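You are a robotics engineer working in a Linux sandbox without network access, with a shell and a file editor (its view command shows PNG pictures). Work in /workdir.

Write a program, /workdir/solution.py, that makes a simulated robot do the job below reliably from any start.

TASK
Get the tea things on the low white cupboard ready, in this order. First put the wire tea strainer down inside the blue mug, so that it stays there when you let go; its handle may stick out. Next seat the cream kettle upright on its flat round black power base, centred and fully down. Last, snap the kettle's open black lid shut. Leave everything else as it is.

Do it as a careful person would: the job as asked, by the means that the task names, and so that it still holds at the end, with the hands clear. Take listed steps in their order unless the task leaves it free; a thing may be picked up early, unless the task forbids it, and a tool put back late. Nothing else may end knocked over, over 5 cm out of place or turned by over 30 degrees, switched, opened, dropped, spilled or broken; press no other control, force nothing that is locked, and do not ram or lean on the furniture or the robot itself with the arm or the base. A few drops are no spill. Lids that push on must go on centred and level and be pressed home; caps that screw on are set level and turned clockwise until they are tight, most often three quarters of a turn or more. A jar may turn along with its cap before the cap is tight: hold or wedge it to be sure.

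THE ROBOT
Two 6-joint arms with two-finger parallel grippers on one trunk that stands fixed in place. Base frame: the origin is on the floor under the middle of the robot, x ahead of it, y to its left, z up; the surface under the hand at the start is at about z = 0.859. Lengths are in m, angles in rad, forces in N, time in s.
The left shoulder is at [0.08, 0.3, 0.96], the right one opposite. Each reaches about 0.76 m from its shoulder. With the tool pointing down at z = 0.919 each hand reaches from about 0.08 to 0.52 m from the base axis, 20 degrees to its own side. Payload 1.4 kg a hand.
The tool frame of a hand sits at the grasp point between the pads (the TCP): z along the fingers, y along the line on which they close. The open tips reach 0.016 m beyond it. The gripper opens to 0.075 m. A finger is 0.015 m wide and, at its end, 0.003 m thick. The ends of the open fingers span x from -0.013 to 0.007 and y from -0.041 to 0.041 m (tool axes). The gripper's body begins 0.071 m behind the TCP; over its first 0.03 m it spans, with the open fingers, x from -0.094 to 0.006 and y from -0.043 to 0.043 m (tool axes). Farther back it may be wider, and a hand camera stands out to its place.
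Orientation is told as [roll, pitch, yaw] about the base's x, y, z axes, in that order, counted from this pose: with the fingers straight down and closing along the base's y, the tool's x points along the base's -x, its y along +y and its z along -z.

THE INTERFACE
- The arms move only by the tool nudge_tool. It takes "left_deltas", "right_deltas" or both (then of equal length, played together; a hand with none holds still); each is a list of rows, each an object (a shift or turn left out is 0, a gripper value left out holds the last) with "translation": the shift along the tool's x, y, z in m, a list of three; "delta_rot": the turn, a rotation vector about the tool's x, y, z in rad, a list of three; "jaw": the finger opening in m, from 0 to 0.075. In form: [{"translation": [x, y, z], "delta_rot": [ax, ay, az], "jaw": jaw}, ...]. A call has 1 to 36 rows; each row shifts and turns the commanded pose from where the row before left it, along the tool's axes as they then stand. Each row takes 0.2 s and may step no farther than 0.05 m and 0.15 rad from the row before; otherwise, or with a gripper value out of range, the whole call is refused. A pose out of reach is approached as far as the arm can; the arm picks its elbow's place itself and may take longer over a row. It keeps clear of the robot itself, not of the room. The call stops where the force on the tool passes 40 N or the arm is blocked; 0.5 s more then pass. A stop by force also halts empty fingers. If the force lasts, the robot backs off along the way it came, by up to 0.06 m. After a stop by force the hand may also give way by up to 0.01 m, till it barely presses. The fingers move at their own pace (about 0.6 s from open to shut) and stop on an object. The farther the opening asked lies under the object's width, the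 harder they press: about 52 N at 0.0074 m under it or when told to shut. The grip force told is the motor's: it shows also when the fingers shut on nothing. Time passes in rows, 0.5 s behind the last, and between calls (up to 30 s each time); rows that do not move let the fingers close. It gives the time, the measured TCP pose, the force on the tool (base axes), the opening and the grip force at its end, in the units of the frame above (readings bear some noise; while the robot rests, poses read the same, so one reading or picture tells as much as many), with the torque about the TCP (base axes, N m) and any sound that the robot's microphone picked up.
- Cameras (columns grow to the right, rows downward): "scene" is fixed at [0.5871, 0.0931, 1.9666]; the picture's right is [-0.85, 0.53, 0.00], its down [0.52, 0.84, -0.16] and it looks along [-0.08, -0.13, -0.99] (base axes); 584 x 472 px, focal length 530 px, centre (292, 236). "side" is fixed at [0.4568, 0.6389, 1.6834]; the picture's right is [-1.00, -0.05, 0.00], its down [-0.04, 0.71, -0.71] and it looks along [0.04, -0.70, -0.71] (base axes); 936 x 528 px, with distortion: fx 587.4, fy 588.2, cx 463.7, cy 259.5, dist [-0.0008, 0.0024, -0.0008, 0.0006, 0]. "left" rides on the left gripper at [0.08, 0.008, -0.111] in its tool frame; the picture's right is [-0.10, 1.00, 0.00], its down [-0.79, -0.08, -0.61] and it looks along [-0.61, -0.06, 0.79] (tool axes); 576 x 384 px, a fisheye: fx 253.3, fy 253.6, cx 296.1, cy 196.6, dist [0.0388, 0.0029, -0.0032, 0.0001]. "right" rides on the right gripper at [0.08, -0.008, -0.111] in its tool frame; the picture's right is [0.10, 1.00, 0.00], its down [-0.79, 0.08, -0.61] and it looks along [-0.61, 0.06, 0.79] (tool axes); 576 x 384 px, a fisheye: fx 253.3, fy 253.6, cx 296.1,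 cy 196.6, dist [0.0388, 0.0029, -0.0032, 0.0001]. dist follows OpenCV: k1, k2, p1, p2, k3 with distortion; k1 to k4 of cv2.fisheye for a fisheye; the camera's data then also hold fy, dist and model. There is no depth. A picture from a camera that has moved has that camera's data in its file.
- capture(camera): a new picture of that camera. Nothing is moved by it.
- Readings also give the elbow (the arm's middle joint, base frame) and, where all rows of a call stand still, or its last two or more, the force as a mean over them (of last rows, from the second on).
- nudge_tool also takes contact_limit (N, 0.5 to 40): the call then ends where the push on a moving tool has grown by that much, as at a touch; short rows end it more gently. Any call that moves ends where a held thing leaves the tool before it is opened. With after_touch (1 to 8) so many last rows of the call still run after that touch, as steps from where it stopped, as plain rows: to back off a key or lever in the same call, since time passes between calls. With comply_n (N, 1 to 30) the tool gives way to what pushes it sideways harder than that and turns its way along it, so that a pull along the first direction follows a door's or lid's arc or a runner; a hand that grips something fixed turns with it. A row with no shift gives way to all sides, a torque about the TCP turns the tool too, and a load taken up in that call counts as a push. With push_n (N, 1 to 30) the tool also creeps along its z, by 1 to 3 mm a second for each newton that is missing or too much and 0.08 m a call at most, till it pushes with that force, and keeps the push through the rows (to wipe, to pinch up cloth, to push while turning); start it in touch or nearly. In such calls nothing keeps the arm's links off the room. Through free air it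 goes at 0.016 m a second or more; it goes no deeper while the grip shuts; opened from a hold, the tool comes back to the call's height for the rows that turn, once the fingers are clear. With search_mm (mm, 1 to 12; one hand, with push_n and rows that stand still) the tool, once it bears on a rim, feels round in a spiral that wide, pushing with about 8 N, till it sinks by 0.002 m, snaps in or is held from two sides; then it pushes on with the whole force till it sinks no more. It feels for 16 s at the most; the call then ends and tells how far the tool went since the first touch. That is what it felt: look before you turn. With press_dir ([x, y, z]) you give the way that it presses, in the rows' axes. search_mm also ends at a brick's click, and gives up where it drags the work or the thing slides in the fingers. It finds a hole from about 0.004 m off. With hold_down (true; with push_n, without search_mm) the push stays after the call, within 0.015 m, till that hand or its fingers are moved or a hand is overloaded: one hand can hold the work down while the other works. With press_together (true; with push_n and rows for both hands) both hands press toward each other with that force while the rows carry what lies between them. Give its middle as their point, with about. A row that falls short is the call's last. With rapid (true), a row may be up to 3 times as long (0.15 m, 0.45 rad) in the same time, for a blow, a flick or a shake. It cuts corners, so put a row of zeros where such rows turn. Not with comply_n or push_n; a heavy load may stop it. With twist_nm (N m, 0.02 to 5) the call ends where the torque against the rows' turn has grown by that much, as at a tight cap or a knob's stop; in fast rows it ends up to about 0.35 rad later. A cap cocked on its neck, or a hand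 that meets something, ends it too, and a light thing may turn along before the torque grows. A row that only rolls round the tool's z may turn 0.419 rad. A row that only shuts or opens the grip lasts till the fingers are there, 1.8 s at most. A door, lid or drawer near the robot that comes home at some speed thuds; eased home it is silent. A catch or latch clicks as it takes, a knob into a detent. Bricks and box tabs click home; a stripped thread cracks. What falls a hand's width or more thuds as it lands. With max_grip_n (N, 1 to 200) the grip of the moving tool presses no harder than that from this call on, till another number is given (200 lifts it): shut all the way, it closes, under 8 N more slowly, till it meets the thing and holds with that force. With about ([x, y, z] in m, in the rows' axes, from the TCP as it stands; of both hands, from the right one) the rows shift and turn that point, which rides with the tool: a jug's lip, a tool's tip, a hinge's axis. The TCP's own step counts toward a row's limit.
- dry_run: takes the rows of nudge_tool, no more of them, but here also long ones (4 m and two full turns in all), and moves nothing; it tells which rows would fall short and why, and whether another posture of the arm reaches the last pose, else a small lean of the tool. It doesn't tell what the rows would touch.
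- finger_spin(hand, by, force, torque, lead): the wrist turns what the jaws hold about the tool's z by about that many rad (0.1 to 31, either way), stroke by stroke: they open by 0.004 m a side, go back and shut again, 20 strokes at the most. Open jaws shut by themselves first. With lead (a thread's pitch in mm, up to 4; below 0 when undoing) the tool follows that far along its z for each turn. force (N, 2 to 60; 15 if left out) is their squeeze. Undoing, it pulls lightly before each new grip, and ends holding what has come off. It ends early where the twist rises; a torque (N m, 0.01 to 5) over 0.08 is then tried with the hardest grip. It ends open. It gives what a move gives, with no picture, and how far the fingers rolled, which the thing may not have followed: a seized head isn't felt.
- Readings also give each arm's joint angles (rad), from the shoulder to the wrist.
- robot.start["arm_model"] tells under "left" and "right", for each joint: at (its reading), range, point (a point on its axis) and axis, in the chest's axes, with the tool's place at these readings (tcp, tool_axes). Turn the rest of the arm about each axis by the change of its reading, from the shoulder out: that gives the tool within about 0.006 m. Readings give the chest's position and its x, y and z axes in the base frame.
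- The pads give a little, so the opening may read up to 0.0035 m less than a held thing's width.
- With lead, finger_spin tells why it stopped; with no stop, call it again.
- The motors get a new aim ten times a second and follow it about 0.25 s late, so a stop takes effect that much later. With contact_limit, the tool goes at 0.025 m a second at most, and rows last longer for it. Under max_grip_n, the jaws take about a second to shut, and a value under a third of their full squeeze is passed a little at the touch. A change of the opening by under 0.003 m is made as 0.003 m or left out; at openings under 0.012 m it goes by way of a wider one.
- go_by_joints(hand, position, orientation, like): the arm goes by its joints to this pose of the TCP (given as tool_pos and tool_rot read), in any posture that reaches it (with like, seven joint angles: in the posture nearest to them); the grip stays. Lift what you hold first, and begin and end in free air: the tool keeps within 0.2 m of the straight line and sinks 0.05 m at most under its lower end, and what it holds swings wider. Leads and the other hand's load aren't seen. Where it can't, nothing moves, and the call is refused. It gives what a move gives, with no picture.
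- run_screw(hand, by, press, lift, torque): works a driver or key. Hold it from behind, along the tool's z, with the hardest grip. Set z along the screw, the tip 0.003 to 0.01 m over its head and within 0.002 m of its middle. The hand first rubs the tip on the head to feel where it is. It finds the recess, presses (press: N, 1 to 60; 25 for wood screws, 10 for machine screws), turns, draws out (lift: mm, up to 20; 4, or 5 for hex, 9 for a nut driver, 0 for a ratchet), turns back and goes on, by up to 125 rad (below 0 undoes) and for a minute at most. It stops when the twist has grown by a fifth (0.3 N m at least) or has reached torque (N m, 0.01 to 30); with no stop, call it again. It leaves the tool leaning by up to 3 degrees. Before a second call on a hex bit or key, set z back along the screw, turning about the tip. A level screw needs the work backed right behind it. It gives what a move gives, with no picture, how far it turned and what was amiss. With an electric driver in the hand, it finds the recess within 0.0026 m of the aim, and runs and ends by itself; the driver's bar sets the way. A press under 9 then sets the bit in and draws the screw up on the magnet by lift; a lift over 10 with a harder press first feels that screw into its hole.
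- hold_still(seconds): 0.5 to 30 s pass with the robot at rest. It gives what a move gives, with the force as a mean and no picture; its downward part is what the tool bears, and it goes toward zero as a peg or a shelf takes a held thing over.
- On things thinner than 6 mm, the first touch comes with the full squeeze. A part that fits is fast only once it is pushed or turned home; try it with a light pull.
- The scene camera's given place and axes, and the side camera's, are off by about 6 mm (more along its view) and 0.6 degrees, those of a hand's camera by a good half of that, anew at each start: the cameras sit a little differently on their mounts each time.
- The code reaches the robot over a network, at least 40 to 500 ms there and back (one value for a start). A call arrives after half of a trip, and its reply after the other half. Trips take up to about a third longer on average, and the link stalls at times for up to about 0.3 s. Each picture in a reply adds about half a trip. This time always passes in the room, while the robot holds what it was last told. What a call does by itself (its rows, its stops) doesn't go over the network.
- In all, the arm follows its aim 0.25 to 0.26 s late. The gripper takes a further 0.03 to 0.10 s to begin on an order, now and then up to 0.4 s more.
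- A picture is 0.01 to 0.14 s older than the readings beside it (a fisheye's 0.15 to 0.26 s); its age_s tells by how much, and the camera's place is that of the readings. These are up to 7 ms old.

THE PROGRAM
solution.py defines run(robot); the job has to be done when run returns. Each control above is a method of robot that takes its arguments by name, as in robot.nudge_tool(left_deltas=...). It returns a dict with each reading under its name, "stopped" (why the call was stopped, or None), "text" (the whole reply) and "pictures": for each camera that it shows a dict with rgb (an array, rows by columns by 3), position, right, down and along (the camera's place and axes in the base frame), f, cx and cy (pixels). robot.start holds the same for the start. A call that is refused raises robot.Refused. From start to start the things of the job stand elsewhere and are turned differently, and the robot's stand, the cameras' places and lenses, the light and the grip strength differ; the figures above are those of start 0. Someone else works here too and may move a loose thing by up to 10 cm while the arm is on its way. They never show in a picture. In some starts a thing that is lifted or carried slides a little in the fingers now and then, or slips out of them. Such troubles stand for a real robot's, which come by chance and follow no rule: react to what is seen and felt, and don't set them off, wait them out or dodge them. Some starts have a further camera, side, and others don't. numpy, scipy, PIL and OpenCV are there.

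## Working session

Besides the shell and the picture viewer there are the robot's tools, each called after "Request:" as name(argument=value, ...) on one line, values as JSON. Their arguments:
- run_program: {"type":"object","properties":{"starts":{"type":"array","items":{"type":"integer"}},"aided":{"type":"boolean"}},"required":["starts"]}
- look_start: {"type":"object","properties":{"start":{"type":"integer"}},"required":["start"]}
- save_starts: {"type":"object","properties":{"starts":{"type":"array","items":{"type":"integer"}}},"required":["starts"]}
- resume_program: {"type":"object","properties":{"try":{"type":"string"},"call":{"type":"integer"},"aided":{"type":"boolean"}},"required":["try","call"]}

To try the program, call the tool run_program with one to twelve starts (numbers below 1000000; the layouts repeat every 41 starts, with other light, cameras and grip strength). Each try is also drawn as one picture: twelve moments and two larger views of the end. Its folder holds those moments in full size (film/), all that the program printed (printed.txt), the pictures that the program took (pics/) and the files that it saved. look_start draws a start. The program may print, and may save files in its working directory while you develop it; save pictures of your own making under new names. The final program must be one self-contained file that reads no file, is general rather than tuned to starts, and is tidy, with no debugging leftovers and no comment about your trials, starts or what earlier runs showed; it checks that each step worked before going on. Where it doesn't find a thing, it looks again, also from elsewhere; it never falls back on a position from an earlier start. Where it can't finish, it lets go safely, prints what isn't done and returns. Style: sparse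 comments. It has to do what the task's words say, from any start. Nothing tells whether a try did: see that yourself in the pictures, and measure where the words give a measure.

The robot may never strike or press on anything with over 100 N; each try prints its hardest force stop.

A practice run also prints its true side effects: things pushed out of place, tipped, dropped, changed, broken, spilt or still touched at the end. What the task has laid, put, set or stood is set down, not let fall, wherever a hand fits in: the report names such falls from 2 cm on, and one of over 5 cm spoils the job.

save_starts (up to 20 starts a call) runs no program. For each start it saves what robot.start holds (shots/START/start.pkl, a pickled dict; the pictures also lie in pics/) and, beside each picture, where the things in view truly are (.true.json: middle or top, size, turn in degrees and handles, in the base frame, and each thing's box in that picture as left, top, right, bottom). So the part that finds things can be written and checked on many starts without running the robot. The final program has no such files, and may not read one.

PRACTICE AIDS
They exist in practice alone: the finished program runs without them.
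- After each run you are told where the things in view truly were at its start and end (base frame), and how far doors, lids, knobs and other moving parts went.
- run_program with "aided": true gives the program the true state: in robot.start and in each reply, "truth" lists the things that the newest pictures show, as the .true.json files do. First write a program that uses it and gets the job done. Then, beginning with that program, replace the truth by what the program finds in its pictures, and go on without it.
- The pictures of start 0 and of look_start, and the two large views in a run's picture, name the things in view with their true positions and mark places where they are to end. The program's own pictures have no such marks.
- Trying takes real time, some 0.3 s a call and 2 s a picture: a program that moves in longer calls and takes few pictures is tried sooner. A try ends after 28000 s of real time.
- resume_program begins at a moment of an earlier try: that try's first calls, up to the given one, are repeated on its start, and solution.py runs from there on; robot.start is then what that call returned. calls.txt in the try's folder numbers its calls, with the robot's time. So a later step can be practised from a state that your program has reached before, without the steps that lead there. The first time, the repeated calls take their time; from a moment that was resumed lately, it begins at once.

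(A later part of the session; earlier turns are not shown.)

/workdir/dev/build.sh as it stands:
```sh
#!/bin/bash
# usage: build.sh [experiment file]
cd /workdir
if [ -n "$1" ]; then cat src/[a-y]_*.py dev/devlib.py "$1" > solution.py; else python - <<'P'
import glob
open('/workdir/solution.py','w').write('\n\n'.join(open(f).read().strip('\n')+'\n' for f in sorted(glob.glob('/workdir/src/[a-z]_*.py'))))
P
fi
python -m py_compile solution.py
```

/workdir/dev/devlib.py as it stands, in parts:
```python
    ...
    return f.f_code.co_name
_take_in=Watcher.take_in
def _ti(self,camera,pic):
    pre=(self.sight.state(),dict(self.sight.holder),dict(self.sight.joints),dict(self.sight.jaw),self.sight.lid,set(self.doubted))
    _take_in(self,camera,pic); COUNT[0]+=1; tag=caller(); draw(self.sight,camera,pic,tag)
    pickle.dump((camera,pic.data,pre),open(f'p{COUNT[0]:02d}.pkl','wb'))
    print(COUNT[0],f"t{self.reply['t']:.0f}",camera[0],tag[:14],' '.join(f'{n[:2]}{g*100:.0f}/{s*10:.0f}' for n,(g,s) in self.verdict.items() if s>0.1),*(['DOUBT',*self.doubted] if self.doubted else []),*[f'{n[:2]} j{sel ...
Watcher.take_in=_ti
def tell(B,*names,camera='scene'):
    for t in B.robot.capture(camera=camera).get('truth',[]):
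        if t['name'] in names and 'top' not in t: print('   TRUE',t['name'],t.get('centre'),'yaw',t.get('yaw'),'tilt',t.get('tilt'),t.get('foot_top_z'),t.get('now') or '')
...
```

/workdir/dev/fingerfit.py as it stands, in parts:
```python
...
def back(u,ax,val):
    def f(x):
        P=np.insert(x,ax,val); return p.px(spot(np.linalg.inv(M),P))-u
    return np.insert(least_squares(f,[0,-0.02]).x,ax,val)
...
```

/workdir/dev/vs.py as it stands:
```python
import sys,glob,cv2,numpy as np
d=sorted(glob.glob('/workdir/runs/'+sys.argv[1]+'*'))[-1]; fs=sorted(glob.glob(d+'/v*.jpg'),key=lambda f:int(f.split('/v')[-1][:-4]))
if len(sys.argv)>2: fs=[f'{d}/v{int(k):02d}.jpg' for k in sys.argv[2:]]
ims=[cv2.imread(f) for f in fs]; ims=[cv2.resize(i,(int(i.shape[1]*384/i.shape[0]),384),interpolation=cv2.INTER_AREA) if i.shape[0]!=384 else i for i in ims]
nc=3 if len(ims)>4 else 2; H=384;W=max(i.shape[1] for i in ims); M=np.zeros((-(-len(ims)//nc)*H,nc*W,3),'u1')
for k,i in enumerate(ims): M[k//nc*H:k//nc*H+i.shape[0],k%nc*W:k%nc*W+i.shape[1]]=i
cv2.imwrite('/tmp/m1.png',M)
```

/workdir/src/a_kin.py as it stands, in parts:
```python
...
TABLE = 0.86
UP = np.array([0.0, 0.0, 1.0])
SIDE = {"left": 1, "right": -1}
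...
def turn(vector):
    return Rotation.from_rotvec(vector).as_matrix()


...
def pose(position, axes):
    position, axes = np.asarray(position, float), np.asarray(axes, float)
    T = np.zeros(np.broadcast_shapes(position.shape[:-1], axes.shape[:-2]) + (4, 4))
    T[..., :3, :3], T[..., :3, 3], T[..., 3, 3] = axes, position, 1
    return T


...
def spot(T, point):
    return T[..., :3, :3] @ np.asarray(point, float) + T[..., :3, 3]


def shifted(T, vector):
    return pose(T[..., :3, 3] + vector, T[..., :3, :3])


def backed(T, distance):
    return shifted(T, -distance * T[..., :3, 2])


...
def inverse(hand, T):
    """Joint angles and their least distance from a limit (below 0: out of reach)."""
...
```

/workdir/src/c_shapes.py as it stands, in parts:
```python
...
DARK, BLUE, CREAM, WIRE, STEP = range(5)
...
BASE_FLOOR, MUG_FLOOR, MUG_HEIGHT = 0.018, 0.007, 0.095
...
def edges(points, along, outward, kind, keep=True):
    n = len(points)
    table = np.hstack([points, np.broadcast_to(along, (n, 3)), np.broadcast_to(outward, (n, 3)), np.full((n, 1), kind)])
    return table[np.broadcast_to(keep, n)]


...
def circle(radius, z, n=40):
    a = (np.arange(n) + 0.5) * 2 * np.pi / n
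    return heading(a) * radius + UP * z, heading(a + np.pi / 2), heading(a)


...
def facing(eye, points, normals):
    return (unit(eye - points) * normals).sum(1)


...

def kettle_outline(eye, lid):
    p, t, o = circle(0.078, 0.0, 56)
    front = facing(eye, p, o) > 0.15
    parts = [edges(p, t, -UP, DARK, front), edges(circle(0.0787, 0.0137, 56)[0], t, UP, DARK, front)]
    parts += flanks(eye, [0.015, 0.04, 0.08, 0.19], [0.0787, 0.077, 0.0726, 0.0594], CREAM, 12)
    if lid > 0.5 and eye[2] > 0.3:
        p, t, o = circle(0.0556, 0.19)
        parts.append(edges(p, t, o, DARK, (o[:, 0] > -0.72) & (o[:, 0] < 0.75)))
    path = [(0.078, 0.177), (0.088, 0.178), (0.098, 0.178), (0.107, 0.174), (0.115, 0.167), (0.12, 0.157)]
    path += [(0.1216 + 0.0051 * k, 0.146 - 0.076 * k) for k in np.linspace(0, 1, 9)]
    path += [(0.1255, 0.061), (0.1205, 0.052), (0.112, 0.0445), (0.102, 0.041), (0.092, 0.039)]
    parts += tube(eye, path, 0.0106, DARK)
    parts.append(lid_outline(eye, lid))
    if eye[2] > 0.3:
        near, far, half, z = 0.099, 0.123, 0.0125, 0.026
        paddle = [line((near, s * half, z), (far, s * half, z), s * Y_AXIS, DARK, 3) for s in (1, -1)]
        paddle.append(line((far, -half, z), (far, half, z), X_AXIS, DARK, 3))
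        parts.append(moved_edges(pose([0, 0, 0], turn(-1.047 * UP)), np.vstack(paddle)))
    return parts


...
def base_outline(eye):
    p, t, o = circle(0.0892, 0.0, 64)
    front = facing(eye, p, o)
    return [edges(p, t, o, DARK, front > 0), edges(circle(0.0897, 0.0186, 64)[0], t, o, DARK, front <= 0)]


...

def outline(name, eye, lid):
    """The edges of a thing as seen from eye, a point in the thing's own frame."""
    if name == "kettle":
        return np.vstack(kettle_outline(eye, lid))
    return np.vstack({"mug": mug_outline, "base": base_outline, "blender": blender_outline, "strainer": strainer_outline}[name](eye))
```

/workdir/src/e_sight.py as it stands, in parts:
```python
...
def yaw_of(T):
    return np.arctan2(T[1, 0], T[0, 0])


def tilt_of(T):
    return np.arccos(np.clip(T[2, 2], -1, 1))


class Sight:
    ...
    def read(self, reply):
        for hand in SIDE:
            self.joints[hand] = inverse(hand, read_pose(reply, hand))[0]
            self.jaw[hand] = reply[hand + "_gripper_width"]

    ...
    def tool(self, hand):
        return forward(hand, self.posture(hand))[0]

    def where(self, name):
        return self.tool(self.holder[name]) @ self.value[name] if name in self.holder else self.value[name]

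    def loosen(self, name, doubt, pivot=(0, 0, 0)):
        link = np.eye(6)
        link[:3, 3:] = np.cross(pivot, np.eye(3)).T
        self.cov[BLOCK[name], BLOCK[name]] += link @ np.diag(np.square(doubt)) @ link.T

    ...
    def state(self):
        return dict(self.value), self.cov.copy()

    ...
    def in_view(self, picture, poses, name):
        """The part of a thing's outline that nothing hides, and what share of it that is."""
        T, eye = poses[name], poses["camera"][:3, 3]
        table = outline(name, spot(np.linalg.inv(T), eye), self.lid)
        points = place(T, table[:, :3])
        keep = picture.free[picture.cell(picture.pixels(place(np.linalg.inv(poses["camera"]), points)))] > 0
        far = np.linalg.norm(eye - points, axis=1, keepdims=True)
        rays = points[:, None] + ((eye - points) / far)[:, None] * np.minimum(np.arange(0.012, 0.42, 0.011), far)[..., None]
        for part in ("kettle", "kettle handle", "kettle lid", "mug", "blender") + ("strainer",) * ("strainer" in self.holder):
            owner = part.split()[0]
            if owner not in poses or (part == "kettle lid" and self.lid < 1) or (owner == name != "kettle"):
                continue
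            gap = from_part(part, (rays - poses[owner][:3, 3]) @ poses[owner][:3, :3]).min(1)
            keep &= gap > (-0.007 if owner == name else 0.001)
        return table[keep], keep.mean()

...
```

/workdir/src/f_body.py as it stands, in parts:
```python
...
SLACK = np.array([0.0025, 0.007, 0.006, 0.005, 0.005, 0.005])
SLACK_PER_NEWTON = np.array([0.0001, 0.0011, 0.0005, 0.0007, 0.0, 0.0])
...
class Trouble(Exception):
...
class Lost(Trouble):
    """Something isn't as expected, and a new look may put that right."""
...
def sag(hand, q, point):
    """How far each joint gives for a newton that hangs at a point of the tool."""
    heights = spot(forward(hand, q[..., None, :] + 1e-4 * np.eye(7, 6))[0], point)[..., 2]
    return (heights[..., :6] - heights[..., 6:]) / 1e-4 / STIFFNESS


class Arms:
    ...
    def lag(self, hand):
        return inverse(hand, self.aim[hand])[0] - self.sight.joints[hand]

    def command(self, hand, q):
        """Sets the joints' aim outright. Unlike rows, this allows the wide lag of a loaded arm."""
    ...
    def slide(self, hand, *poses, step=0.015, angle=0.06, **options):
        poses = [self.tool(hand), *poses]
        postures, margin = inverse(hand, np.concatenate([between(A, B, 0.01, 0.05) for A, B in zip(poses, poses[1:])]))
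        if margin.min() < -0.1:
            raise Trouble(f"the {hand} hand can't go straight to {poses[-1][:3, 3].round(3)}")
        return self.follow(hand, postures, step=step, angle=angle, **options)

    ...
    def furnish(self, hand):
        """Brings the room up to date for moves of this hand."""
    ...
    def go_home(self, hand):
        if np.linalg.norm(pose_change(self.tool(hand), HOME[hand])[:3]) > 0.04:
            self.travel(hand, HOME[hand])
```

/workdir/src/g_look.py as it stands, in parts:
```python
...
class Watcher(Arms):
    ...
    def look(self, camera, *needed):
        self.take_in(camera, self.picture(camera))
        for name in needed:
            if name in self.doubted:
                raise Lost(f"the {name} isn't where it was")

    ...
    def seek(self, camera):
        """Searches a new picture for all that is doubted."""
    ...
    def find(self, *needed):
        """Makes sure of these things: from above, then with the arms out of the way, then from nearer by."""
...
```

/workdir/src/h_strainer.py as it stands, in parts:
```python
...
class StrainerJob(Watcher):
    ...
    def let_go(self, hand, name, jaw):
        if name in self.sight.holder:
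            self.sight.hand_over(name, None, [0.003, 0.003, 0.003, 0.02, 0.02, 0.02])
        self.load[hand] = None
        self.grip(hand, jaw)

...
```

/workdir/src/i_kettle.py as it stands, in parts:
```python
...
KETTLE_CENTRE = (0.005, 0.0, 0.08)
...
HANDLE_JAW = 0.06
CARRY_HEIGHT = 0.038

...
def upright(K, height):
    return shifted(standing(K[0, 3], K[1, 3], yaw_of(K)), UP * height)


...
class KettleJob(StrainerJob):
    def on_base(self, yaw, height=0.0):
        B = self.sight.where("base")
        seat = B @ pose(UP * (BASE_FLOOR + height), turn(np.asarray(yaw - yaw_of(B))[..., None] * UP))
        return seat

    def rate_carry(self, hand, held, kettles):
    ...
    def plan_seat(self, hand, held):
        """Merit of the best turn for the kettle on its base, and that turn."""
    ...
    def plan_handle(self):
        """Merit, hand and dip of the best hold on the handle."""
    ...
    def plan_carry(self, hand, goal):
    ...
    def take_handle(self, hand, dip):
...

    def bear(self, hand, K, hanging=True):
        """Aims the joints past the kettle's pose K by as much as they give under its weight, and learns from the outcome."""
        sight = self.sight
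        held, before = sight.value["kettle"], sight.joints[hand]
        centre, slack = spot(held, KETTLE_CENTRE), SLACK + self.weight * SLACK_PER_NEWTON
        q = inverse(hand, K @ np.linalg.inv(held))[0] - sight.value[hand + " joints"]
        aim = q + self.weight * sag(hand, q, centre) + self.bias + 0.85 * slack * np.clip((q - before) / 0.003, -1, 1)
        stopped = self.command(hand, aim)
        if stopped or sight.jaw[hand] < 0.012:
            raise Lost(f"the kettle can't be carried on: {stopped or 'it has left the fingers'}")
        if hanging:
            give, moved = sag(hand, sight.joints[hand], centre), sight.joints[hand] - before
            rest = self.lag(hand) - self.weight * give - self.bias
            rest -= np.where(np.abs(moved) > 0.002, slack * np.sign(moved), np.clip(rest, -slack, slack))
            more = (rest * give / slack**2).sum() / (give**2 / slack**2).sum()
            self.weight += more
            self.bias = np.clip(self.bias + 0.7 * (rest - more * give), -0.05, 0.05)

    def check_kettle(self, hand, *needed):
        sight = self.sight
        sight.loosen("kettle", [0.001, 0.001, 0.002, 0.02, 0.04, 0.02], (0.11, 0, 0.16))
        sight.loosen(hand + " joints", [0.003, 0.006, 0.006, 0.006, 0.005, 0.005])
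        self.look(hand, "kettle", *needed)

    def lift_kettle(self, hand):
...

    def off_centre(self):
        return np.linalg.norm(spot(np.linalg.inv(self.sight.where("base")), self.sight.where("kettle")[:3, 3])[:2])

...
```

Request:
run_program(starts=[7,12], aided=true)

```text
start 7: the program ran to its end; ended at 92 s after 63 calls; force stops 0; side effects: none; picture: runs/021_start7/film.png
truly, at the start (base frame, m): tea strainer middle [0.44, -0.13, 0.884], turned -90.0 degrees; mug top [0.593, -0.114, 0.867], turned 155.0 degrees; kettle middle [0.519, 0.07, 0.958], turned -180.0 degrees; kettle base top [0.702, 0.293, 0.877], turned 133.0 degrees; kettle lid middle [0.497, 0.069, 1.116], turned to 81.9 degrees (shut 0.0, open 82.0); kettle switch middle [0.495, 0.167, 0.882], turned to -0.0 degrees (shut 0.0, open 14.0); blender speed dial middle [0.477, -0.29, 0.945], turned to 0.0 degrees (shut 0.0, open 120.0); right cupboard door middle [0.367, -0.244, 0.67], turned to 0.0 degrees (shut 0.0, open 108.0); left cupboard door middle [0.367, 0.204, 0.67], turned to 0.0 degrees (shut 0.0, open 108.0); blender middle [0.57, -0.29, 0.935], turned -90.0 degrees; blender drive middle [0.57, -0.29, 1.006], turned to 0.0 degrees (shut 0.0, open 180.0); kettle base middle [0.702, 0.293, 0.871], turned 133.0 degrees; blender jug middle [0.57, -0.315, 1.113], turned -90.0 degrees; mug middle [0.577, -0.106, 0.907], turned 155.0 degrees; kettle base cord middle [0.712, 0.156, 0.902]; blender lid middle [0.57, -0.29, 1.222], turned -90.0 degrees
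truly, at the end (base frame, m): tea strainer middle [0.44, -0.13, 0.884], turned -90.0 degrees; mug top [0.593, -0.114, 0.867], turned 155.0 degrees; kettle middle [0.67, 0.291, 0.974], turned 179.0 degrees; kettle base top [0.702, 0.293, 0.877], turned 133.0 degrees; kettle lid middle [0.648, 0.291, 1.132], turned to 81.9 degrees (shut 0.0, open 82.0); kettle switch middle [0.647, 0.388, 0.898], turned to 0.0 degrees (shut 0.0, open 14.0); kettle base middle [0.702, 0.293, 0.871], turned 133.0 degrees; kettle base cord middle [0.712, 0.156, 0.902]; blender speed dial middle [0.477, -0.29, 0.945], turned to 0.0 degrees (shut 0.0, open 120.0); blender jug middle [0.57, -0.315, 1.113], turned -90.0 degrees; blender lid middle [0.57, -0.29, 1.222], turned -90.0 degrees; blender drive middle [0.57, -0.29, 1.006], turned to 0.0 degrees (shut 0.0, open 180.0); kettle base plug middle [0.828, 0.11, 1.02], turned -90.0 degrees; blender middle [0.57, -0.29, 0.935], turned -90.0 degrees; left cupboard door middle [0.367, 0.204, 0.67], turned to 0.0 degrees (shut 0.0, open 108.0); mug middle [0.577, -0.106, 0.907], turned 155.0 degrees
truly, parts that move: kettle lid turns from 0 (shut) to 82 (open) degrees: 81.9 at the start, 81.8 to 82 on the way, 81.9 at the end; kettle switch turns from 0 (shut) to 14 (open) degrees: -0 at the start, -0 to -0 on the way, 0 at the end; blender speed dial turns from 0 (shut) to 120 (open) degrees: 0 at the start, 0 to 0 on the way, 0 at the end; right cupboard door turns from 0 (shut) to 108 (open) degrees: 0 at the start, 0 to 0 on the way, 0 at the end; left cupboard door turns from 0 (shut) to 108 (open) degrees: 0 at the start, 0 to 0 on the way, 0 at the end; blender drive turns from 0 (shut) to 180 (open) degrees: 0 at the start, 0 to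 0 on the way, 0 at the end
 l lift_kettle ke98/5 mu100/10 ba94/8 bl100/2 ke j19.8 at [0.56  0.063 0.879] in [ 0.063 -0.002  0.138]
   TRUE kettle [0.52, 0.069, 0.977] yaw 180.0 tilt 0 [0.878, 1.075] 
   bear [-0.6 -0.1 -4.5] [-0.1 -0.3 -0.1] W10.1 [ 0. -0. -5.  6.  2. -3.] off [ 33. -26.   5.]
10 t51 l carry_to_base ke96/5 mu100/10 ba98/7 bl100/2 ke j19.8 at [0.559 0.064 0.893] in [ 0.063 -0.001  0.138]
   bear [5.  0.7 1.2] [0.3 0.3 0.6] W9.7 [-4. -7.  1.  4.  2. -0.] off [ 32. -27.   6.]
11 t55 l carry_to_base ke98/5 mu100/10 ba100/5 ke j19.8 at [0.594 0.109 0.899] in [ 0.063 -0.001  0.137]
   bear [-0.9  1.6  0.8] [-0.1  0.1  0.1] W9.6 [-4. -6. -1.  3.  0. -2.] off [ 33. -26.   6.]
12 t58 l carry_to_base ke98/5 mu97/7 ba100/5 ke j19.8 at [0.619 0.154 0.9  ] in [ 0.063 -0.001  0.137]
   bear [-4.2  1.  -7.3] [ 0.1 -0.9 -0.1] W10.0 [-7. -7. -7.  8.  5. -1.] off [ 29. -24.   6.]
13 t62 l carry_to_base ke96/5 mu100/4 ba100/2 ke j19.8 at [0.646 0.198 0.891] in [ 0.063 -0.002  0.137]
   bear [-2.1 -1.   0.6] [ 0.1 -0.1 -0.2] W10.2 [-7. -3. -8.  9.  9. -2.] off [ 29. -23.   6.]
14 t66 l carry_to_base ke93/5 ke j19.8 at [0.679 0.241 0.899] in [ 0.062 -0.002  0.137]
   bear [-0.1 -0.9  2.5] [-0.1  0.3 -0. ] W10.1 [ -6.  -1. -13.  10.   7.  -3.] off [ 29. -23.   6.]
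15 t70 l carry_to_base ke90/5 ba100/1 ke j19.8 at [0.709 0.284 0.901] in [ 0.063 -0.002  0.137]
   bear [1.9 0.  4.7] [-0.   0.5  0.2] W9.9 [ -5.  -1. -11.   9.   5.  -3.] off [ 23. -21.  11.]
16 t73 l carry_to_base ke87/5 ke j19.8 at [0.713 0.285 0.893] in [ 0.062 -0.002  0.137]
   bear [-0.3 -1.4  4.5] [-0.  -0.   0.1] W9.9 [ -5.  -1. -11.   9.   5.  -3.] off [ 23. -21.  11.]
17 t76 l carry_to_base ke83/5 ke j19.8 at [0.71  0.284 0.885] in [ 0.063 -0.002  0.137]
   TRUE kettle [0.67, 0.291, 0.984] yaw 180.0 tilt 1 [0.884, 1.083] 
   TRUE kettle base [0.702, 0.293, 0.871] yaw 133.0 tilt 0 [0.86, 0.883] 
   bear [-1.8  0.  -1. ] [ 0.1 -0.3  0.2] W6.9 [-4. -1. -8.  6.  4. -2.] off [ 23. -21.  11.]
   bear [-3.4  0.3 -3.2] [ 0.1 -0.7 -0. ] W3.8 [-2. -1. -4.  4.  2. -1.] off [ 23. -21.  11.]
   bear [-6.6 -1.3 -6.5] [-0.  -1.2  0.1] W0.0 [-0. -0. -0.  0.  0. -0.] off [ 23. -21.  11.]
18 t84 l run ke85/5 ba100/1 ke j19.8 at [0.711 0.284 0.877] in [ 0.061 -0.002  0.138]
0.0021026521990934687
19 t91 l leave_handle ke83/7 ba97/2
DONE 0.002575576809286444 [0.711 0.283 0.877] [0.711 0.286 0.86 ]
   TRUE kettle [0.67, 0.291, 0.974] yaw 179.0 tilt 0 [0.876, 1.072] 
   TRUE kettle base [0.702, 0.293, 0.871] yaw 133.0 tilt 0 [0.86, 0.883]

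start 12: the program ran to its end; ended at 76 s after 59 calls; force stops 0; side effects: none; picture: runs/021_start12/film.png
truly, at the start (base frame, m): tea strainer middle [0.47, -0.205, 0.884], turned 97.0 degrees; mug top [0.644, -0.118, 0.867], turned -166.0 degrees; kettle middle [0.569, 0.07, 0.958], turned -180.0 degrees; kettle base top [0.767, 0.226, 0.866], turned -75.0 degrees; kettle lid middle [0.547, 0.069, 1.116], turned to 81.9 degrees (shut 0.0, open 82.0); blender speed dial middle [0.527, -0.29, 0.945], turned to 0.0 degrees (shut 0.0, open 120.0); kettle switch middle [0.545, 0.167, 0.882], turned to -0.0 degrees (shut 0.0, open 14.0); right cupboard door middle [0.417, -0.244, 0.67], turned to 0.0 degrees (shut 0.0, open 108.0); blender middle [0.62, -0.29, 0.935], turned -90.0 degrees; left cupboard door middle [0.417, 0.204, 0.67], turned to 0.0 degrees (shut 0.0, open 108.0); blender jug middle [0.62, -0.315, 1.113], turned -90.0 degrees; mug middle [0.627, -0.122, 0.907], turned -166.0 degrees; kettle base middle [0.767, 0.226, 0.871], turned -75.0 degrees; blender lid middle [0.62, -0.29, 1.222], turned -90.0 degrees; kettle base cord middle [0.776, 0.122, 0.906]; blender cord middle [0.812, -0.19, 0.889]
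truly, at the end (base frame, m): 
truly, parts that move: kettle lid turns from 0 (shut) to 82 (open) degrees: 81.9 at the start, 81.7 to 81.9 on the way, 81.8 at the end; blender speed dial turns from 0 (shut) to 120 (open) degrees: 0 at the start, 0 to 0 on the way, 0 at the end; kettle switch turns from 0 (shut) to 14 (open) degrees: -0 at the start, -0 to -0 on the way, 0 at the end; right cupboard door turns from 0 (shut) to 108 (open) degrees: 0 at the start, 0 to 0 on the way, 0 at the end; left cupboard door turns from 0 (shut) to 108 (open) degrees: 0 at the start, 0 to 0 on the way, 0 at the end
] W7.0 [0. 0. 0. 0. 0. 0.] off [ 33. -21. -12.]
   bear [ 0.3  0.7 -6.2] [-0.1 -0.3  0.2] W9.0 [0. 0. 0. 0. 0. 0.] off [ 33. -21. -12.]
8 t39 l lift_kettle ke98/4 mu80/10 ba100/5 bl100/2 ke j20.6 at [0.589 0.065 0.867] in [ 0.077 -0.001  0.129]
   bear [ 0.6 -5.7 -2. ] [ 0.9 -0.1 -0.3] W10.0 [0. 0. 0. 0. 0. 0.] off [ 32. -16.  -5.]
9 t42 l lift_kettle ke91/4 mu83/10 ba100/4 bl100/2 ke j20.6 at [0.602 0.058 0.878] in [ 0.078 -0.     0.128]
   TRUE kettle [0.568, 0.065, 0.976] yaw -180.0 tilt 0 [0.877, 1.075] 
   bear [-3.  -0.8 -8.6] [-0.2 -0.8 -0.3] W10.3 [ 1. -2. -4.  4.  2.  1.] off [ 34. -17.  -4.]
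10 t45 l carry_to_base ke97/4 mu83/10 ba100/4 bl100/2 ke j20.6 at [0.599 0.056 0.889] in [ 0.077 -0.001  0.128]
   bear [5.7 3.9 7.1] [0.3 1.  0.7] W9.6 [-5. -4. -4.  3.  1.  0.] off [ 35. -17.  -5.]
11 t48 l carry_to_base ke98/4 mu77/8 ba100/2 ke j20.6 at [0.648 0.102 0.906] in [ 0.078 -0.001  0.128]
   bear [-1.7 -4.8 -0.5] [ 0.6 -0.1 -0.7] W9.8 [-5. -3. -7.  8. 13.  3.] off [ 32. -15.  -6.]
12 t51 l carry_to_base ke98/4 mu100/5 ba100/1 ke j20.6 at [0.684 0.133 0.897] in [ 0.078 -0.002  0.128]
   bear [-1.3  1.3 -1.4] [ 0.1 -0.4  0.3] W10.1 [-6. -3. -2.  6. 12.  6.] off [ 31. -12.  -9.]
13 t54 l carry_to_base ke96/4 mu100/2 ke j20.6 at [0.729 0.18  0.898] in [ 0.078 -0.002  0.127]
   bear [-1.3 -0.5 -0.2] [-0.   0.  -0.3] W10.0 [ -7.  -1. -11.   8.  16.   3.] off [ 31. -13. -10.]
14 t58 l carry_to_base ke96/4 ke j20.6 at [0.771 0.219 0.898] in [ 0.078 -0.002  0.127]
   bear [-0.2 -1.2  5.1] [-0.3  0.   0.2] W10.5 [-1.  2.  2.  5.  7.  4.] off [ 31. -13. -10.]
15 t60 l carry_to_base ke89/4 ke j20.6 at [0.772 0.216 0.889] in [ 0.077 -0.002  0.127]
   bear [ 1.7 -1.8  4.8] [ 0.1  0.6 -0.1] W10.5 [-1.  2.  2.  5.  7.  4.] off [ 31. -13. -10.]
16 t63 l carry_to_base ke90/4 ke j20.6 at [0.774 0.216 0.884] in [ 0.077 -0.002  0.127]
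   TRUE kettle [0.735, 0.227, 0.981] yaw 174.0 tilt 1 [0.882, 1.08] 
   TRUE kettle base [0.767, 0.226, 0.871] yaw -75.0 tilt 180 [0.86, 0.883] 
   bear [ 2.5 -1.5  9.6] [ 0.1  0.8 -0.1] W7.3 [-1.  1.  1.  4.  5.  2.] off [ 31. -13. -10.]
   bear [ 2.  -1.1  7.5] [ 0.   0.6 -0.1] W4.0 [-1.  1.  1.  2.  3.  1.] off [ 31. -13. -10.]
   bear [ 0.6 -0.6  4.9] [-0.1  0.3 -0.1] W0.0 [-0.  0.  0.  0.  0.  0.] off [ 31. -13. -10.]
17 t69 l run ke87/4 ba65/1 ke j20.6 at [0.778 0.225 0.881] in [ 0.077 -0.002  0.127]
0.009740281119305345
18 t75 l leave_handle ke79/7 mu100/2 ba100/1
DONE 0.005040535508694817 [0.778 0.22  0.883] [0.774 0.222 0.857]
```

View /workdir/runs/021_start12/film.png

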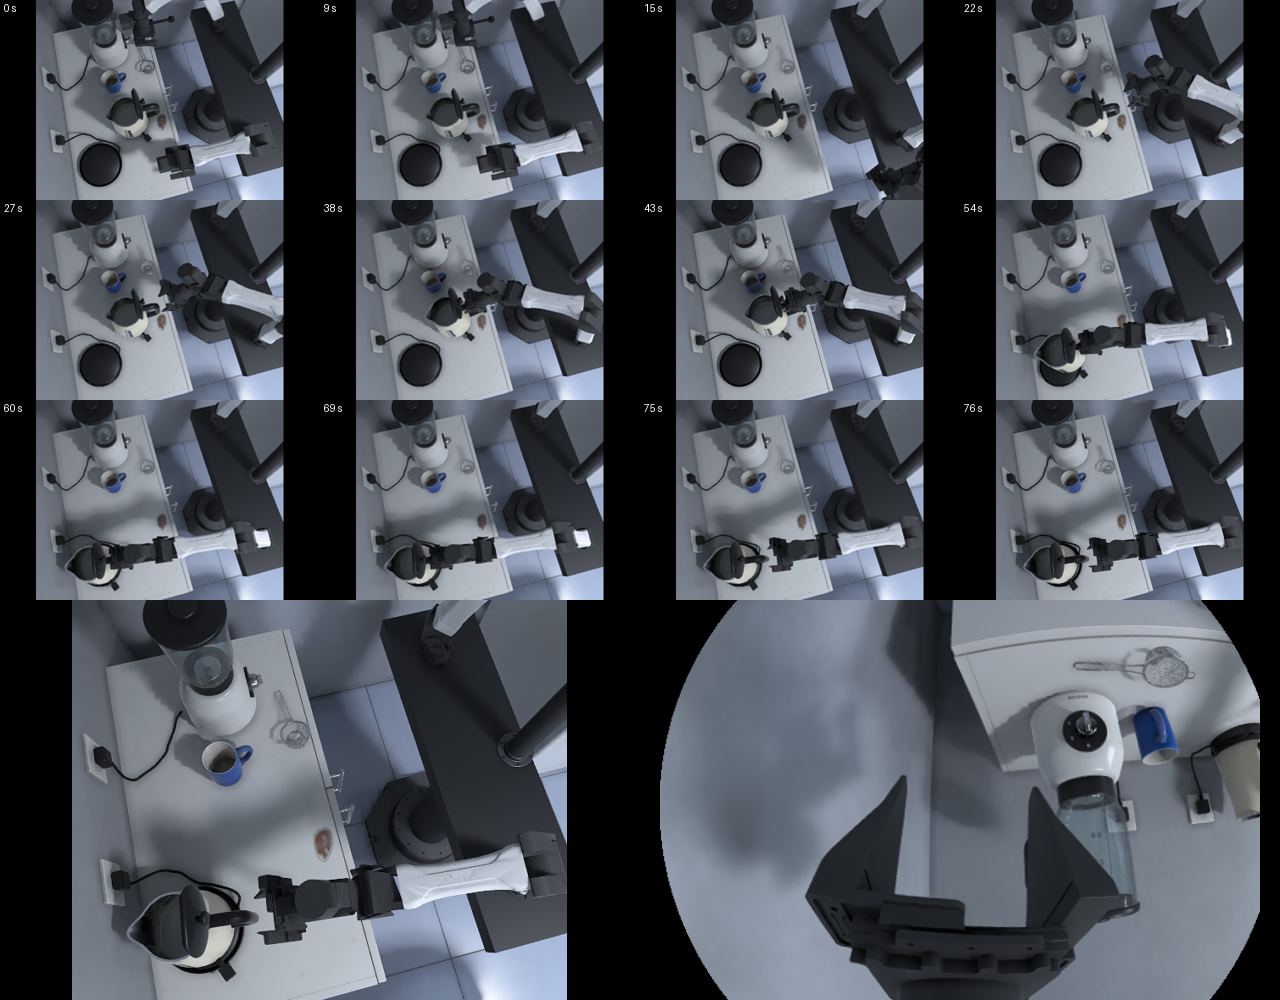

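```bash
cd /workdir; python - <<'P'
import json,glob
for s in range(40):
    th={}
    for f in sorted(glob.glob(f'shots/{s}/pics/*.true.json')):
        for t in json.load(open(f))['things']: th.setdefault(t['name']+('_top' if 'top' in t else ''),t)
    b=th['kettle base']; o=f"{s} base {b['centre']} tilt {b.get('tilt')} top {th.get('kettle base_top',{}).get('top')}"
    odd=[(n,t.get('tilt')) for n,t in th.items() if t.get('tilt',0)>1 and n in('kettle','mug','blender')]
    print(o,odd,'strainer tilt',th.get('tea strainer',{}).get('tilt'))
P
```

```text
0 base [0.679, 0.255, 0.871] tilt 0 top [0.679, 0.255, 0.877] [] strainer tilt 0
1 base [0.666, 0.159, 0.871] tilt 0 top [0.666, 0.159, 0.877] [] strainer tilt 0
2 base [0.716, 0.159, 0.871] tilt 0 top [0.716, 0.159, 0.877] [] strainer tilt 0
3 base [0.641, 0.319, 0.871] tilt 0 top [0.641, 0.319, 0.877] [] strainer tilt 0
4 base [0.616, 0.291, 0.871] tilt 0 top [0.616, 0.291, 0.877] [] strainer tilt 0
5 base [0.717, 0.209, 0.871] tilt 0 top [0.717, 0.209, 0.877] [] strainer tilt 0
6 base [0.591, 0.226, 0.871] tilt 0 top [0.591, 0.226, 0.877] [] strainer tilt 0
7 base [0.702, 0.293, 0.871] tilt 0 top [0.702, 0.293, 0.877] [] strainer tilt 0
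8 base [0.609, 0.233, 0.871] tilt 0 top [0.609, 0.233, 0.877] [] strainer tilt 0
9 base [0.563, 0.301, 0.871] tilt 0 top [0.563, 0.301, 0.877] [] strainer tilt 3
10 base [0.745, 0.144, 0.872] tilt 0 top [0.745, 0.144, 0.877] [] strainer tilt 0
11 base [0.692, 0.142, 0.871] tilt 0 top [0.692, 0.142, 0.877] [] strainer tilt 0
12 base [0.767, 0.226, 0.871] tilt 180 top [0.767, 0.226, 0.866] [] strainer tilt 0
13 base [0.725, 0.082, 0.871] tilt 0 top [0.725, 0.082, 0.877] [] strainer tilt 0
14 base [0.678, 0.134, 0.871] tilt 0 top [0.678, 0.134, 0.877] [] strainer tilt 0
15 base [0.624, 0.295, 0.871] tilt 0 top [0.624, 0.295, 0.877] [] strainer tilt 0
16 base [0.628, 0.184, 0.871] tilt 0 top [0.628, 0.184, 0.877] [] strainer tilt 0
17 base [0.615, 0.273, 0.871] tilt 0 top [0.615, 0.273, 0.877] [] strainer tilt 0
18 base [0.672, 0.129, 0.871] tilt 0 top [0.672, 0.129, 0.877] [] strainer tilt 0
19 base [0.584, 0.302, 0.871] tilt 0 top [0.584, 0.302, 0.877] [] strainer tilt 0
20 base [0.676, 0.133, 0.871] tilt 0 top [0.676, 0.133, 0.877] [] strainer tilt 0
21 base [0.627, 0.084, 0.871] tilt 0 top [0.627, 0.084, 0.877] [] strainer tilt 0
22 base [0.628, 0.245, 0.871] tilt 0 top [0.628, 0.245, 0.877] [] strainer tilt 0
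23 base [0.675, 0.131, 0.871] tilt 0 top [0.675, 0.131, 0.877] [] strainer tilt 0
24 base [0.653, -0.005, 0.876] tilt 3 top [0.653, -0.004, 0.881] [] strainer tilt 0
25 base [0.657, 0.28, 0.871] tilt 0 top [0.657, 0.28, 0.877] [] strainer tilt 0
26 base [0.546, 0.335, 0.871] tilt 0 top [0.546, 0.335, 0.877] [] strainer tilt 0
27 base [0.689, 0.137, 0.871] tilt 0 top [0.689, 0.137, 0.877] [] strainer tilt 0
28 base [0.677, 0.084, 0.871] tilt 0 top [0.677, 0.084, 0.877] [] strainer tilt 0
29 base [0.712, 0.25, 0.871] tilt 0 top [0.712, 0.25, 0.877] [] strainer tilt 0
30 base [0.707, 0.12, 0.876] tilt 3 top [0.707, 0.12, 0.881] [] strainer tilt 0
31 base [0.512, 0.228, 0.871] tilt 0 top [0.512, 0.228, 0.877] [] strainer tilt 0
32 base [0.767, 0.109, 0.872] tilt 0 top [0.767, 0.109, 0.877] [] strainer tilt 0
33 base [0.558, 0.242, 0.871] tilt 0 top [0.558, 0.242, 0.877] [] strainer tilt 0
34 base [0.58, 0.225, 0.871] tilt 0 top [0.58, 0.225, 0.877] [] strainer tilt 0
35 base [0.686, 0.321, 0.871] tilt 0 top [0.686, 0.321, 0.877] [] strainer tilt 0
36 base [0.679, 0.135, 0.871] tilt 0 top [0.679, 0.135, 0.877] [] strainer tilt 0
37 base [0.54, 0.258, 0.871] tilt 0 top [0.54, 0.258, 0.877] [] strainer tilt 0
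38 base [0.727, 0.262, 0.871] tilt 0 top [0.727, 0.262, 0.877] [] strainer tilt 0
39 base [0.61, 0.227, 0.871] tilt 0 top [0.61, 0.227, 0.877] [] strainer tilt 3
```

```bash
cd /workdir; python dev/vs.py 021_start7 7 13 15 16 18 19; grep -v '^$' runs/021_start7/printed.txt | head -16 | cut -c1-200
```

```text
1 t0 s run  DOUBT mug kettle blender base strainer
2 t0 s run ke86/8 mu68/10 ba98/10 st95/10 bl84/9
3 t15 s run ke82/8 mu69/10 ba98/10 st98/10 bl86/10
4 t15 s run ke82/8 mu68/10 ba98/10 st98/10 bl88/10
0.9999999999999999 left 0.56
5 t24 l take_handle ke97/8 mu100/10 ba93/10 st93/10 bl91/5
6 t28 l take_handle ke94/7 mu100/10 ba93/10 st95/8 bl91/5
7 t37 l take_handle ke96/5 mu100/10 ba98/9 st89/1 bl100/2
   bear [ 0.2 -0.3 -2.4] [ 0.1  0.  -0. ] W3.5 [0. 0. 0. 0. 0. 0.] off [ 28. -29.   2.]
   bear [ 0.7 -0.  -3.4] [0.3 0.1 0.3] W7.0 [0. 0. 0. 0. 0. 0.] off [ 28. -29.   2.]
   bear [ -6.5   3.7 -14.4] [-1.  -1.5 -0. ] W9.0 [0. 0. 0. 0. 0. 0.] off [ 28. -29.   2.]
8 t43 l lift_kettle ke98/5 mu100/10 ba96/8 st76/2 bl100/2 ke j19.8 at [0.552 0.069 0.864] in [ 0.063 -0.002  0.137]
   bear [-0.8  0.3 -4.7] [-0.1 -0.4  0.2] W10.0 [0. 0. 0. 0. 0. 0.] off [ 33. -27.   5.]
9 t47 l lift_kettle ke98/5 mu100/10 ba94/8 bl100/2 ke j19.8 at [0.56  0.063 0.879] in [ 0.063 -0.002  0.138]
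   TRUE kettle [0.52, 0.069, 0.977] yaw 180.0 tilt 0 [0.878, 1.075] 
   bear [-0.6 -0.1 -4.5] [-0.1 -0.3 -0.1] W10.1 [ 0. -0. -5.  6.  2. -3.] off [ 33. -26.   5.]
```

View /tmp/m1.png

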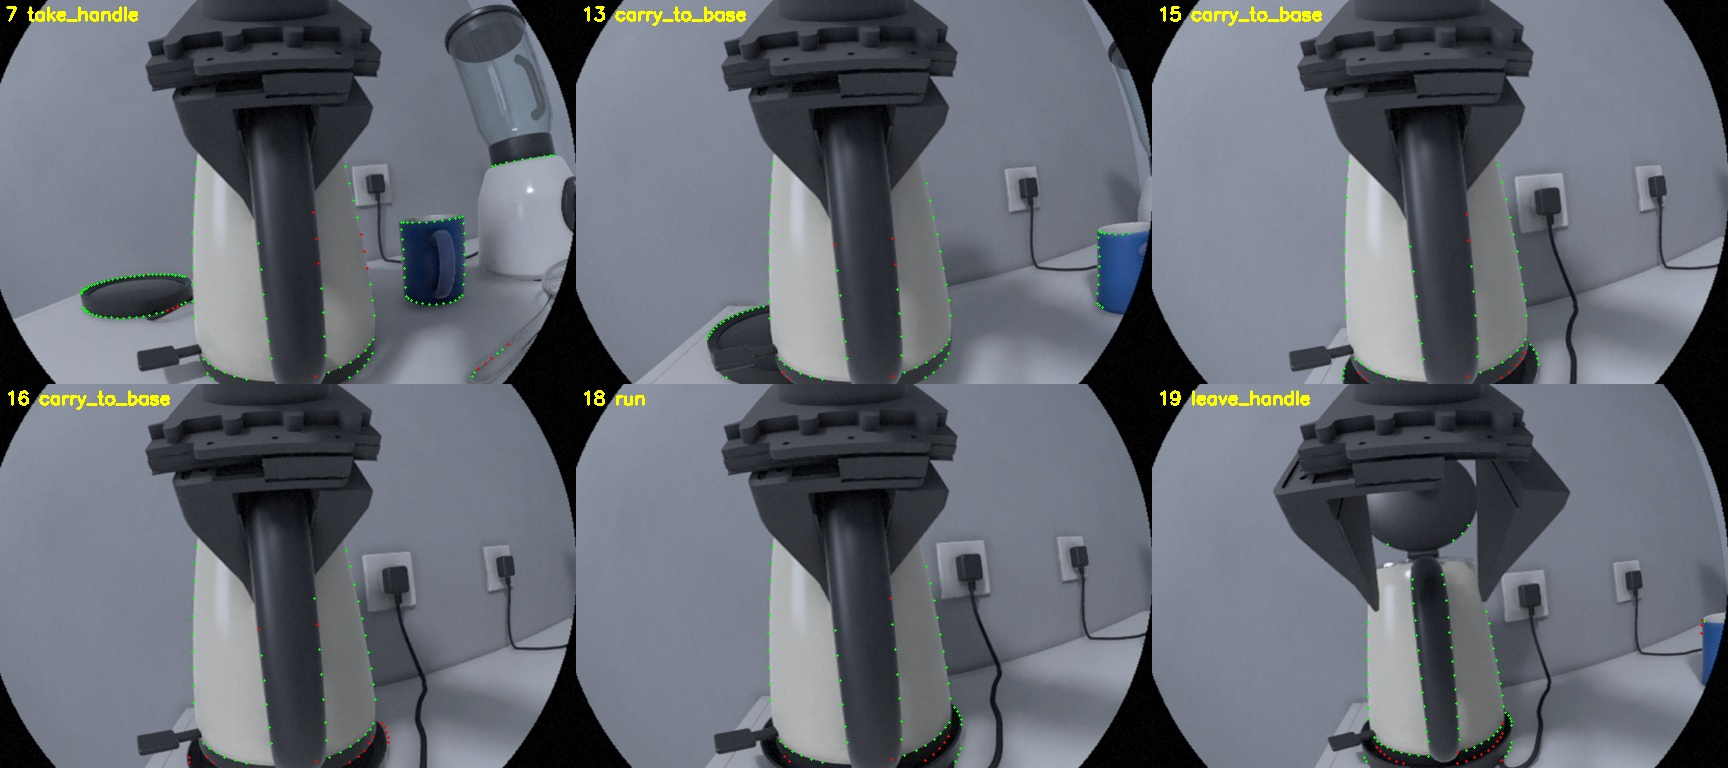

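```bash
cd /workdir; python - <<'P'
f='src/c_shapes.py'; s=open(f).read()
s=s.replace('''def kettle_outline(eye, lid):
    p, t, o = circle(0.078, 0.0, 56)
    front = facing(eye, p, o) > 0.15
    parts = [edges(p, t, -UP, DARK, front), edges(circle(0.0787, 0.0137, 56)[0], t, UP, DARK, front)]
''','''def kettle_outline(eye, lid, on_base):
    p, t, o = circle(0.078, 0.0, 56)
    front = facing(eye, p, o)
    parts = [edges(p, t, -UP, DARK, (front > 0.15) & (not on_base)),
             edges(circle(0.0787, 0.0137, 56)[0], t, 0.3 * UP - o, DARK, front > (-0.07 if on_base else 0.15))]
''')
s=s.replace('''    p, t, o = circle(0.0892, 0.0, 64)
    front = facing(eye, p, o)
    return [edges(p, t, o, DARK, front > 0), edges(circle(0.0897, 0.0186, 64)[0], t, o, DARK, front <= 0)]''','''    n = 128 if np.linalg.norm(eye) < 0.4 else 64
    p, t, o = circle(0.0892, 0.0, n)
    front = facing(eye, p, o)
    return [edges(p, t, o, DARK, front > 0), edges(circle(0.0897, 0.0186, n)[0], t, o, DARK, front <= 0)]''')
s=s.replace("def outline(name, eye, lid):","def outline(name, eye, lid, on_base=False):").replace("kettle_outline(eye, lid))","kettle_outline(eye, lid, on_base))")
open(f,'w').write(s)
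f='src/e_sight.py'; s=open(f).read()
s=s.replace('''        table = outline(name, spot(np.linalg.inv(T), eye), self.lid)
        points''','''        on_base = "base" in poses and np.linalg.norm((T - poses["base"])[:2, 3]) < 0.012
        table = outline(name, spot(np.linalg.inv(T), eye), self.lid, on_base)
        points''')
open(f,'w').write(s)

f='src/i_kettle.py'; s=open(f).read()
s=s.replace('''        seat = B @ pose(UP * (BASE_FLOOR + height), turn(np.asarray(yaw - yaw_of(B))[..., None] * UP))
        return seat
''','''        return B @ pose(UP * (SEAT + height), turn(np.asarray(yaw - yaw_of(B))[..., None] * UP))
''')
s=s.replace("CARRY_HEIGHT = 0.038","SEAT, CARRY_HEIGHT = 0.0165, 0.038")
a=s.index("    def off_centre(")
s=s[:a]+'''    def seating(self):
        """How far the kettle is off the middle of its base, how far above its seat, and how much it leans."""
        K = np.linalg.inv(self.sight.where("base")) @ self.sight.where("kettle")
        return np.linalg.norm(K[:2, 3]), K[2, 3] - SEAT, tilt_of(K)

    def kettle_is_seated(self, within):
        off, above, lean = self.seating()
        return off < within and above < 0.004 and lean < 0.03 and not self.doubted & {"kettle", "base"}

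    def carry(self, hand, goal, *needed):
        self.bear(hand, upright(self.sight.where("kettle"), CARRY_HEIGHT))
        self.check_kettle(hand)
        for K in self.plan_carry(hand, upright(goal, CARRY_HEIGHT)):
            self.bear(hand, K)
            self.check_kettle(hand, *needed)

    def lower_on_base(self, hand, yaw):
        for _ in range(3):
            for _ in range(5):
                self.bear(hand, self.on_base(yaw, 0.009))
                self.check_kettle(hand, "base")
                self.look("scene")
                if self.seating()[0] < 0.002:
                    break
            self.bear(hand, self.on_base(yaw, -0.006), hanging=False)
            self.check_kettle(hand, "base")
            self.look("scene")
            if self.seating()[0] < 0.0028:
                return

    def bring_to_base(self, hand):
        sight = self.sight
        origin = sight.where("kettle")
        self.lift_kettle(hand)
        for _ in range(3):
            try:
                self.furnish(hand)
                yaw = self.plan_seat(hand, sight.value["kettle"])[1]
                if self.seating()[0] > 0.015:
                    self.carry(hand, self.on_base(yaw), "base")
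                return self.lower_on_base(hand, yaw_of(sight.where("kettle")))
            except Lost:
                if "kettle" in self.doubted or "base" not in self.doubted:
                    raise
            self.seek("scene")
            if "base" in self.doubted:
                break
        self.carry(hand, origin)

    def set_kettle_down(self, hand):
        """Lets the kettle down where it is, hands its weight over and draws back."""
        sight = self.sight
        K, off = sight.where("kettle"), self.seating()[0]
        K = self.on_base(yaw_of(K), -0.004) if off < 0.006 else upright(K, 0.012 * (off < 0.16))
        for share in (0.95, 0.7, 0.5, 0.0):
            self.weight, self.bias = share * self.weight, share * self.bias
            if sight.jaw[hand] > 0.012:
                self.aim_past(hand, K)
        self.command(hand, sight.joints[hand])
        self.let_go(hand, "kettle", HANDLE_JAW)
        sight.loosen("kettle", [0.002, 0.002, 0.005, 0.02, 0.02, 0.02])
        self.slide(hand, backed(self.tool(hand), 0.08))
        self.look(hand)
        self.look("scene")

    def put_kettle_on_base(self):
        for attempt in range(7):
            try:
                self.find("kettle", "base", "mug", "blender")
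                if self.kettle_is_seated(0.0032 + 0.0004 * attempt):
                    return
                merit, hand, dip = self.plan_handle()
                if merit < 0.1:
                    raise Trouble("the kettle's handle is out of reach")
                try:
                    self.take_handle(hand, dip)
                    self.bring_to_base(hand)
                finally:
                    if "kettle" in self.sight.holder:
                        self.set_kettle_down(hand)
            except Lost as reason:
                print(f"Trying again: {reason}.")
        raise Trouble("the kettle isn't seated on its base")
'''
a=s.index("    def bear("); b=s.index("    def check_kettle(")
s=s[:a]+'''    def aim_past(self, hand, K):
        """Aims the joints past the kettle's pose K by as much as they give under its weight and their friction."""
        sight = self.sight
        held, slack = sight.value["kettle"], SLACK + self.weight * SLACK_PER_NEWTON
        q = inverse(hand, K @ np.linalg.inv(held))[0] - sight.value[hand + " joints"]
        way = np.clip((q - sight.joints[hand]) / 0.003, -1, 1)
        return self.command(hand, q + self.weight * sag(hand, q, spot(held, KETTLE_CENTRE)) + self.bias + 0.85 * slack * way)

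    def bear(self, hand, K, hanging=True):
        """Takes the kettle toward K; while it hangs free, the joints' lag tells its weight."""
        sight = self.sight
        before = sight.joints[hand]
        stopped = self.aim_past(hand, K)
        if stopped or sight.jaw[hand] < 0.012:
            self.doubted.add("kettle")
            raise Lost(f"the kettle can't be carried on: {stopped or 'it has left the fingers'}")
        if hanging:
            give = sag(hand, sight.joints[hand], spot(sight.value["kettle"], KETTLE_CENTRE))
            moved, slack = sight.joints[hand] - before, SLACK + self.weight * SLACK_PER_NEWTON
            rest = self.lag(hand) - self.weight * give - self.bias
            rest -= np.where(np.abs(moved) > 0.002, slack * np.sign(moved), np.clip(rest, -slack, slack))
            more = (rest * give / slack**2).sum() / (give**2 / slack**2).sum()
            self.weight += more
            self.bias = np.clip(self.bias + 0.7 * (rest - more * give), -0.05, 0.05)

'''+s[b:]
open(f,'w').write(s)
P
cat > dev/exp8.py <<'E'
def run(robot):
    B=KettleJob(robot); S=B.sight
    try:
        B.seek('scene')
        for h in SIDE:
            B.slide(h,shifted(B.tool(h),[0,0,0.07]),step=0.03); B.go_home(h)
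        B.seek('scene')
        B.put_kettle_on_base()
        print('DONE',np.round(B.seating(),4)); tell(B,'kettle','kettle base')
    except Trouble as e: print('TROUBLE',e)
    pickle.dump((S.state(),B.aim,B.way,B.fitted,S.joints),open('state.pkl','wb'))
E
python - <<'P'
f='/workdir/dev/devlib.py'; s=open(f).read()
s=s.replace("""*[f'{n[:2]} j{self.sight.jaw[h]*1e3:.1f} at {self.sight.where(n)[:3,3]} in {self.sight.value[n][:3,3]}' for n,h in self.sight.holder.items()])""",
"""*[f'j{self.sight.jaw[h]*1e3:.1f} in{(self.sight.value[n][:3,3]*1e3).round().astype(int)}'+(f' z{(self.sight.where(n)[2,3]-TABLE)*1e3:.0f} W{self.weight:.1f}' if n=='kettle' else '') for n,h in self.sight.holder.items()],*seat(self))""")
s=s.replace("_take_in=Watcher.take_in","""def seat(B):
    if 'kettle' in B.sight.value and 'base' in B.sight.value and hasattr(B,'seating'):
        o,a,l=B.seating()
        if o<0.02: return [f'seat {o*1e3:.1f} {a*1e3:.1f} {l*57.3:.1f}']
    return []
_take_in=Watcher.take_in""")
s=s.replace("for n,(g,s) in self.verdict.items() if s>0.1)","for n,(g,s) in self.verdict.items() if s>0.05 and (g<0.75 or n in self.sight.holder or (n=='base' and s<0.6)))")
open(f,'w').write(s)
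P
dev/build.sh dev/exp8.py
```

```text
(no output)
```

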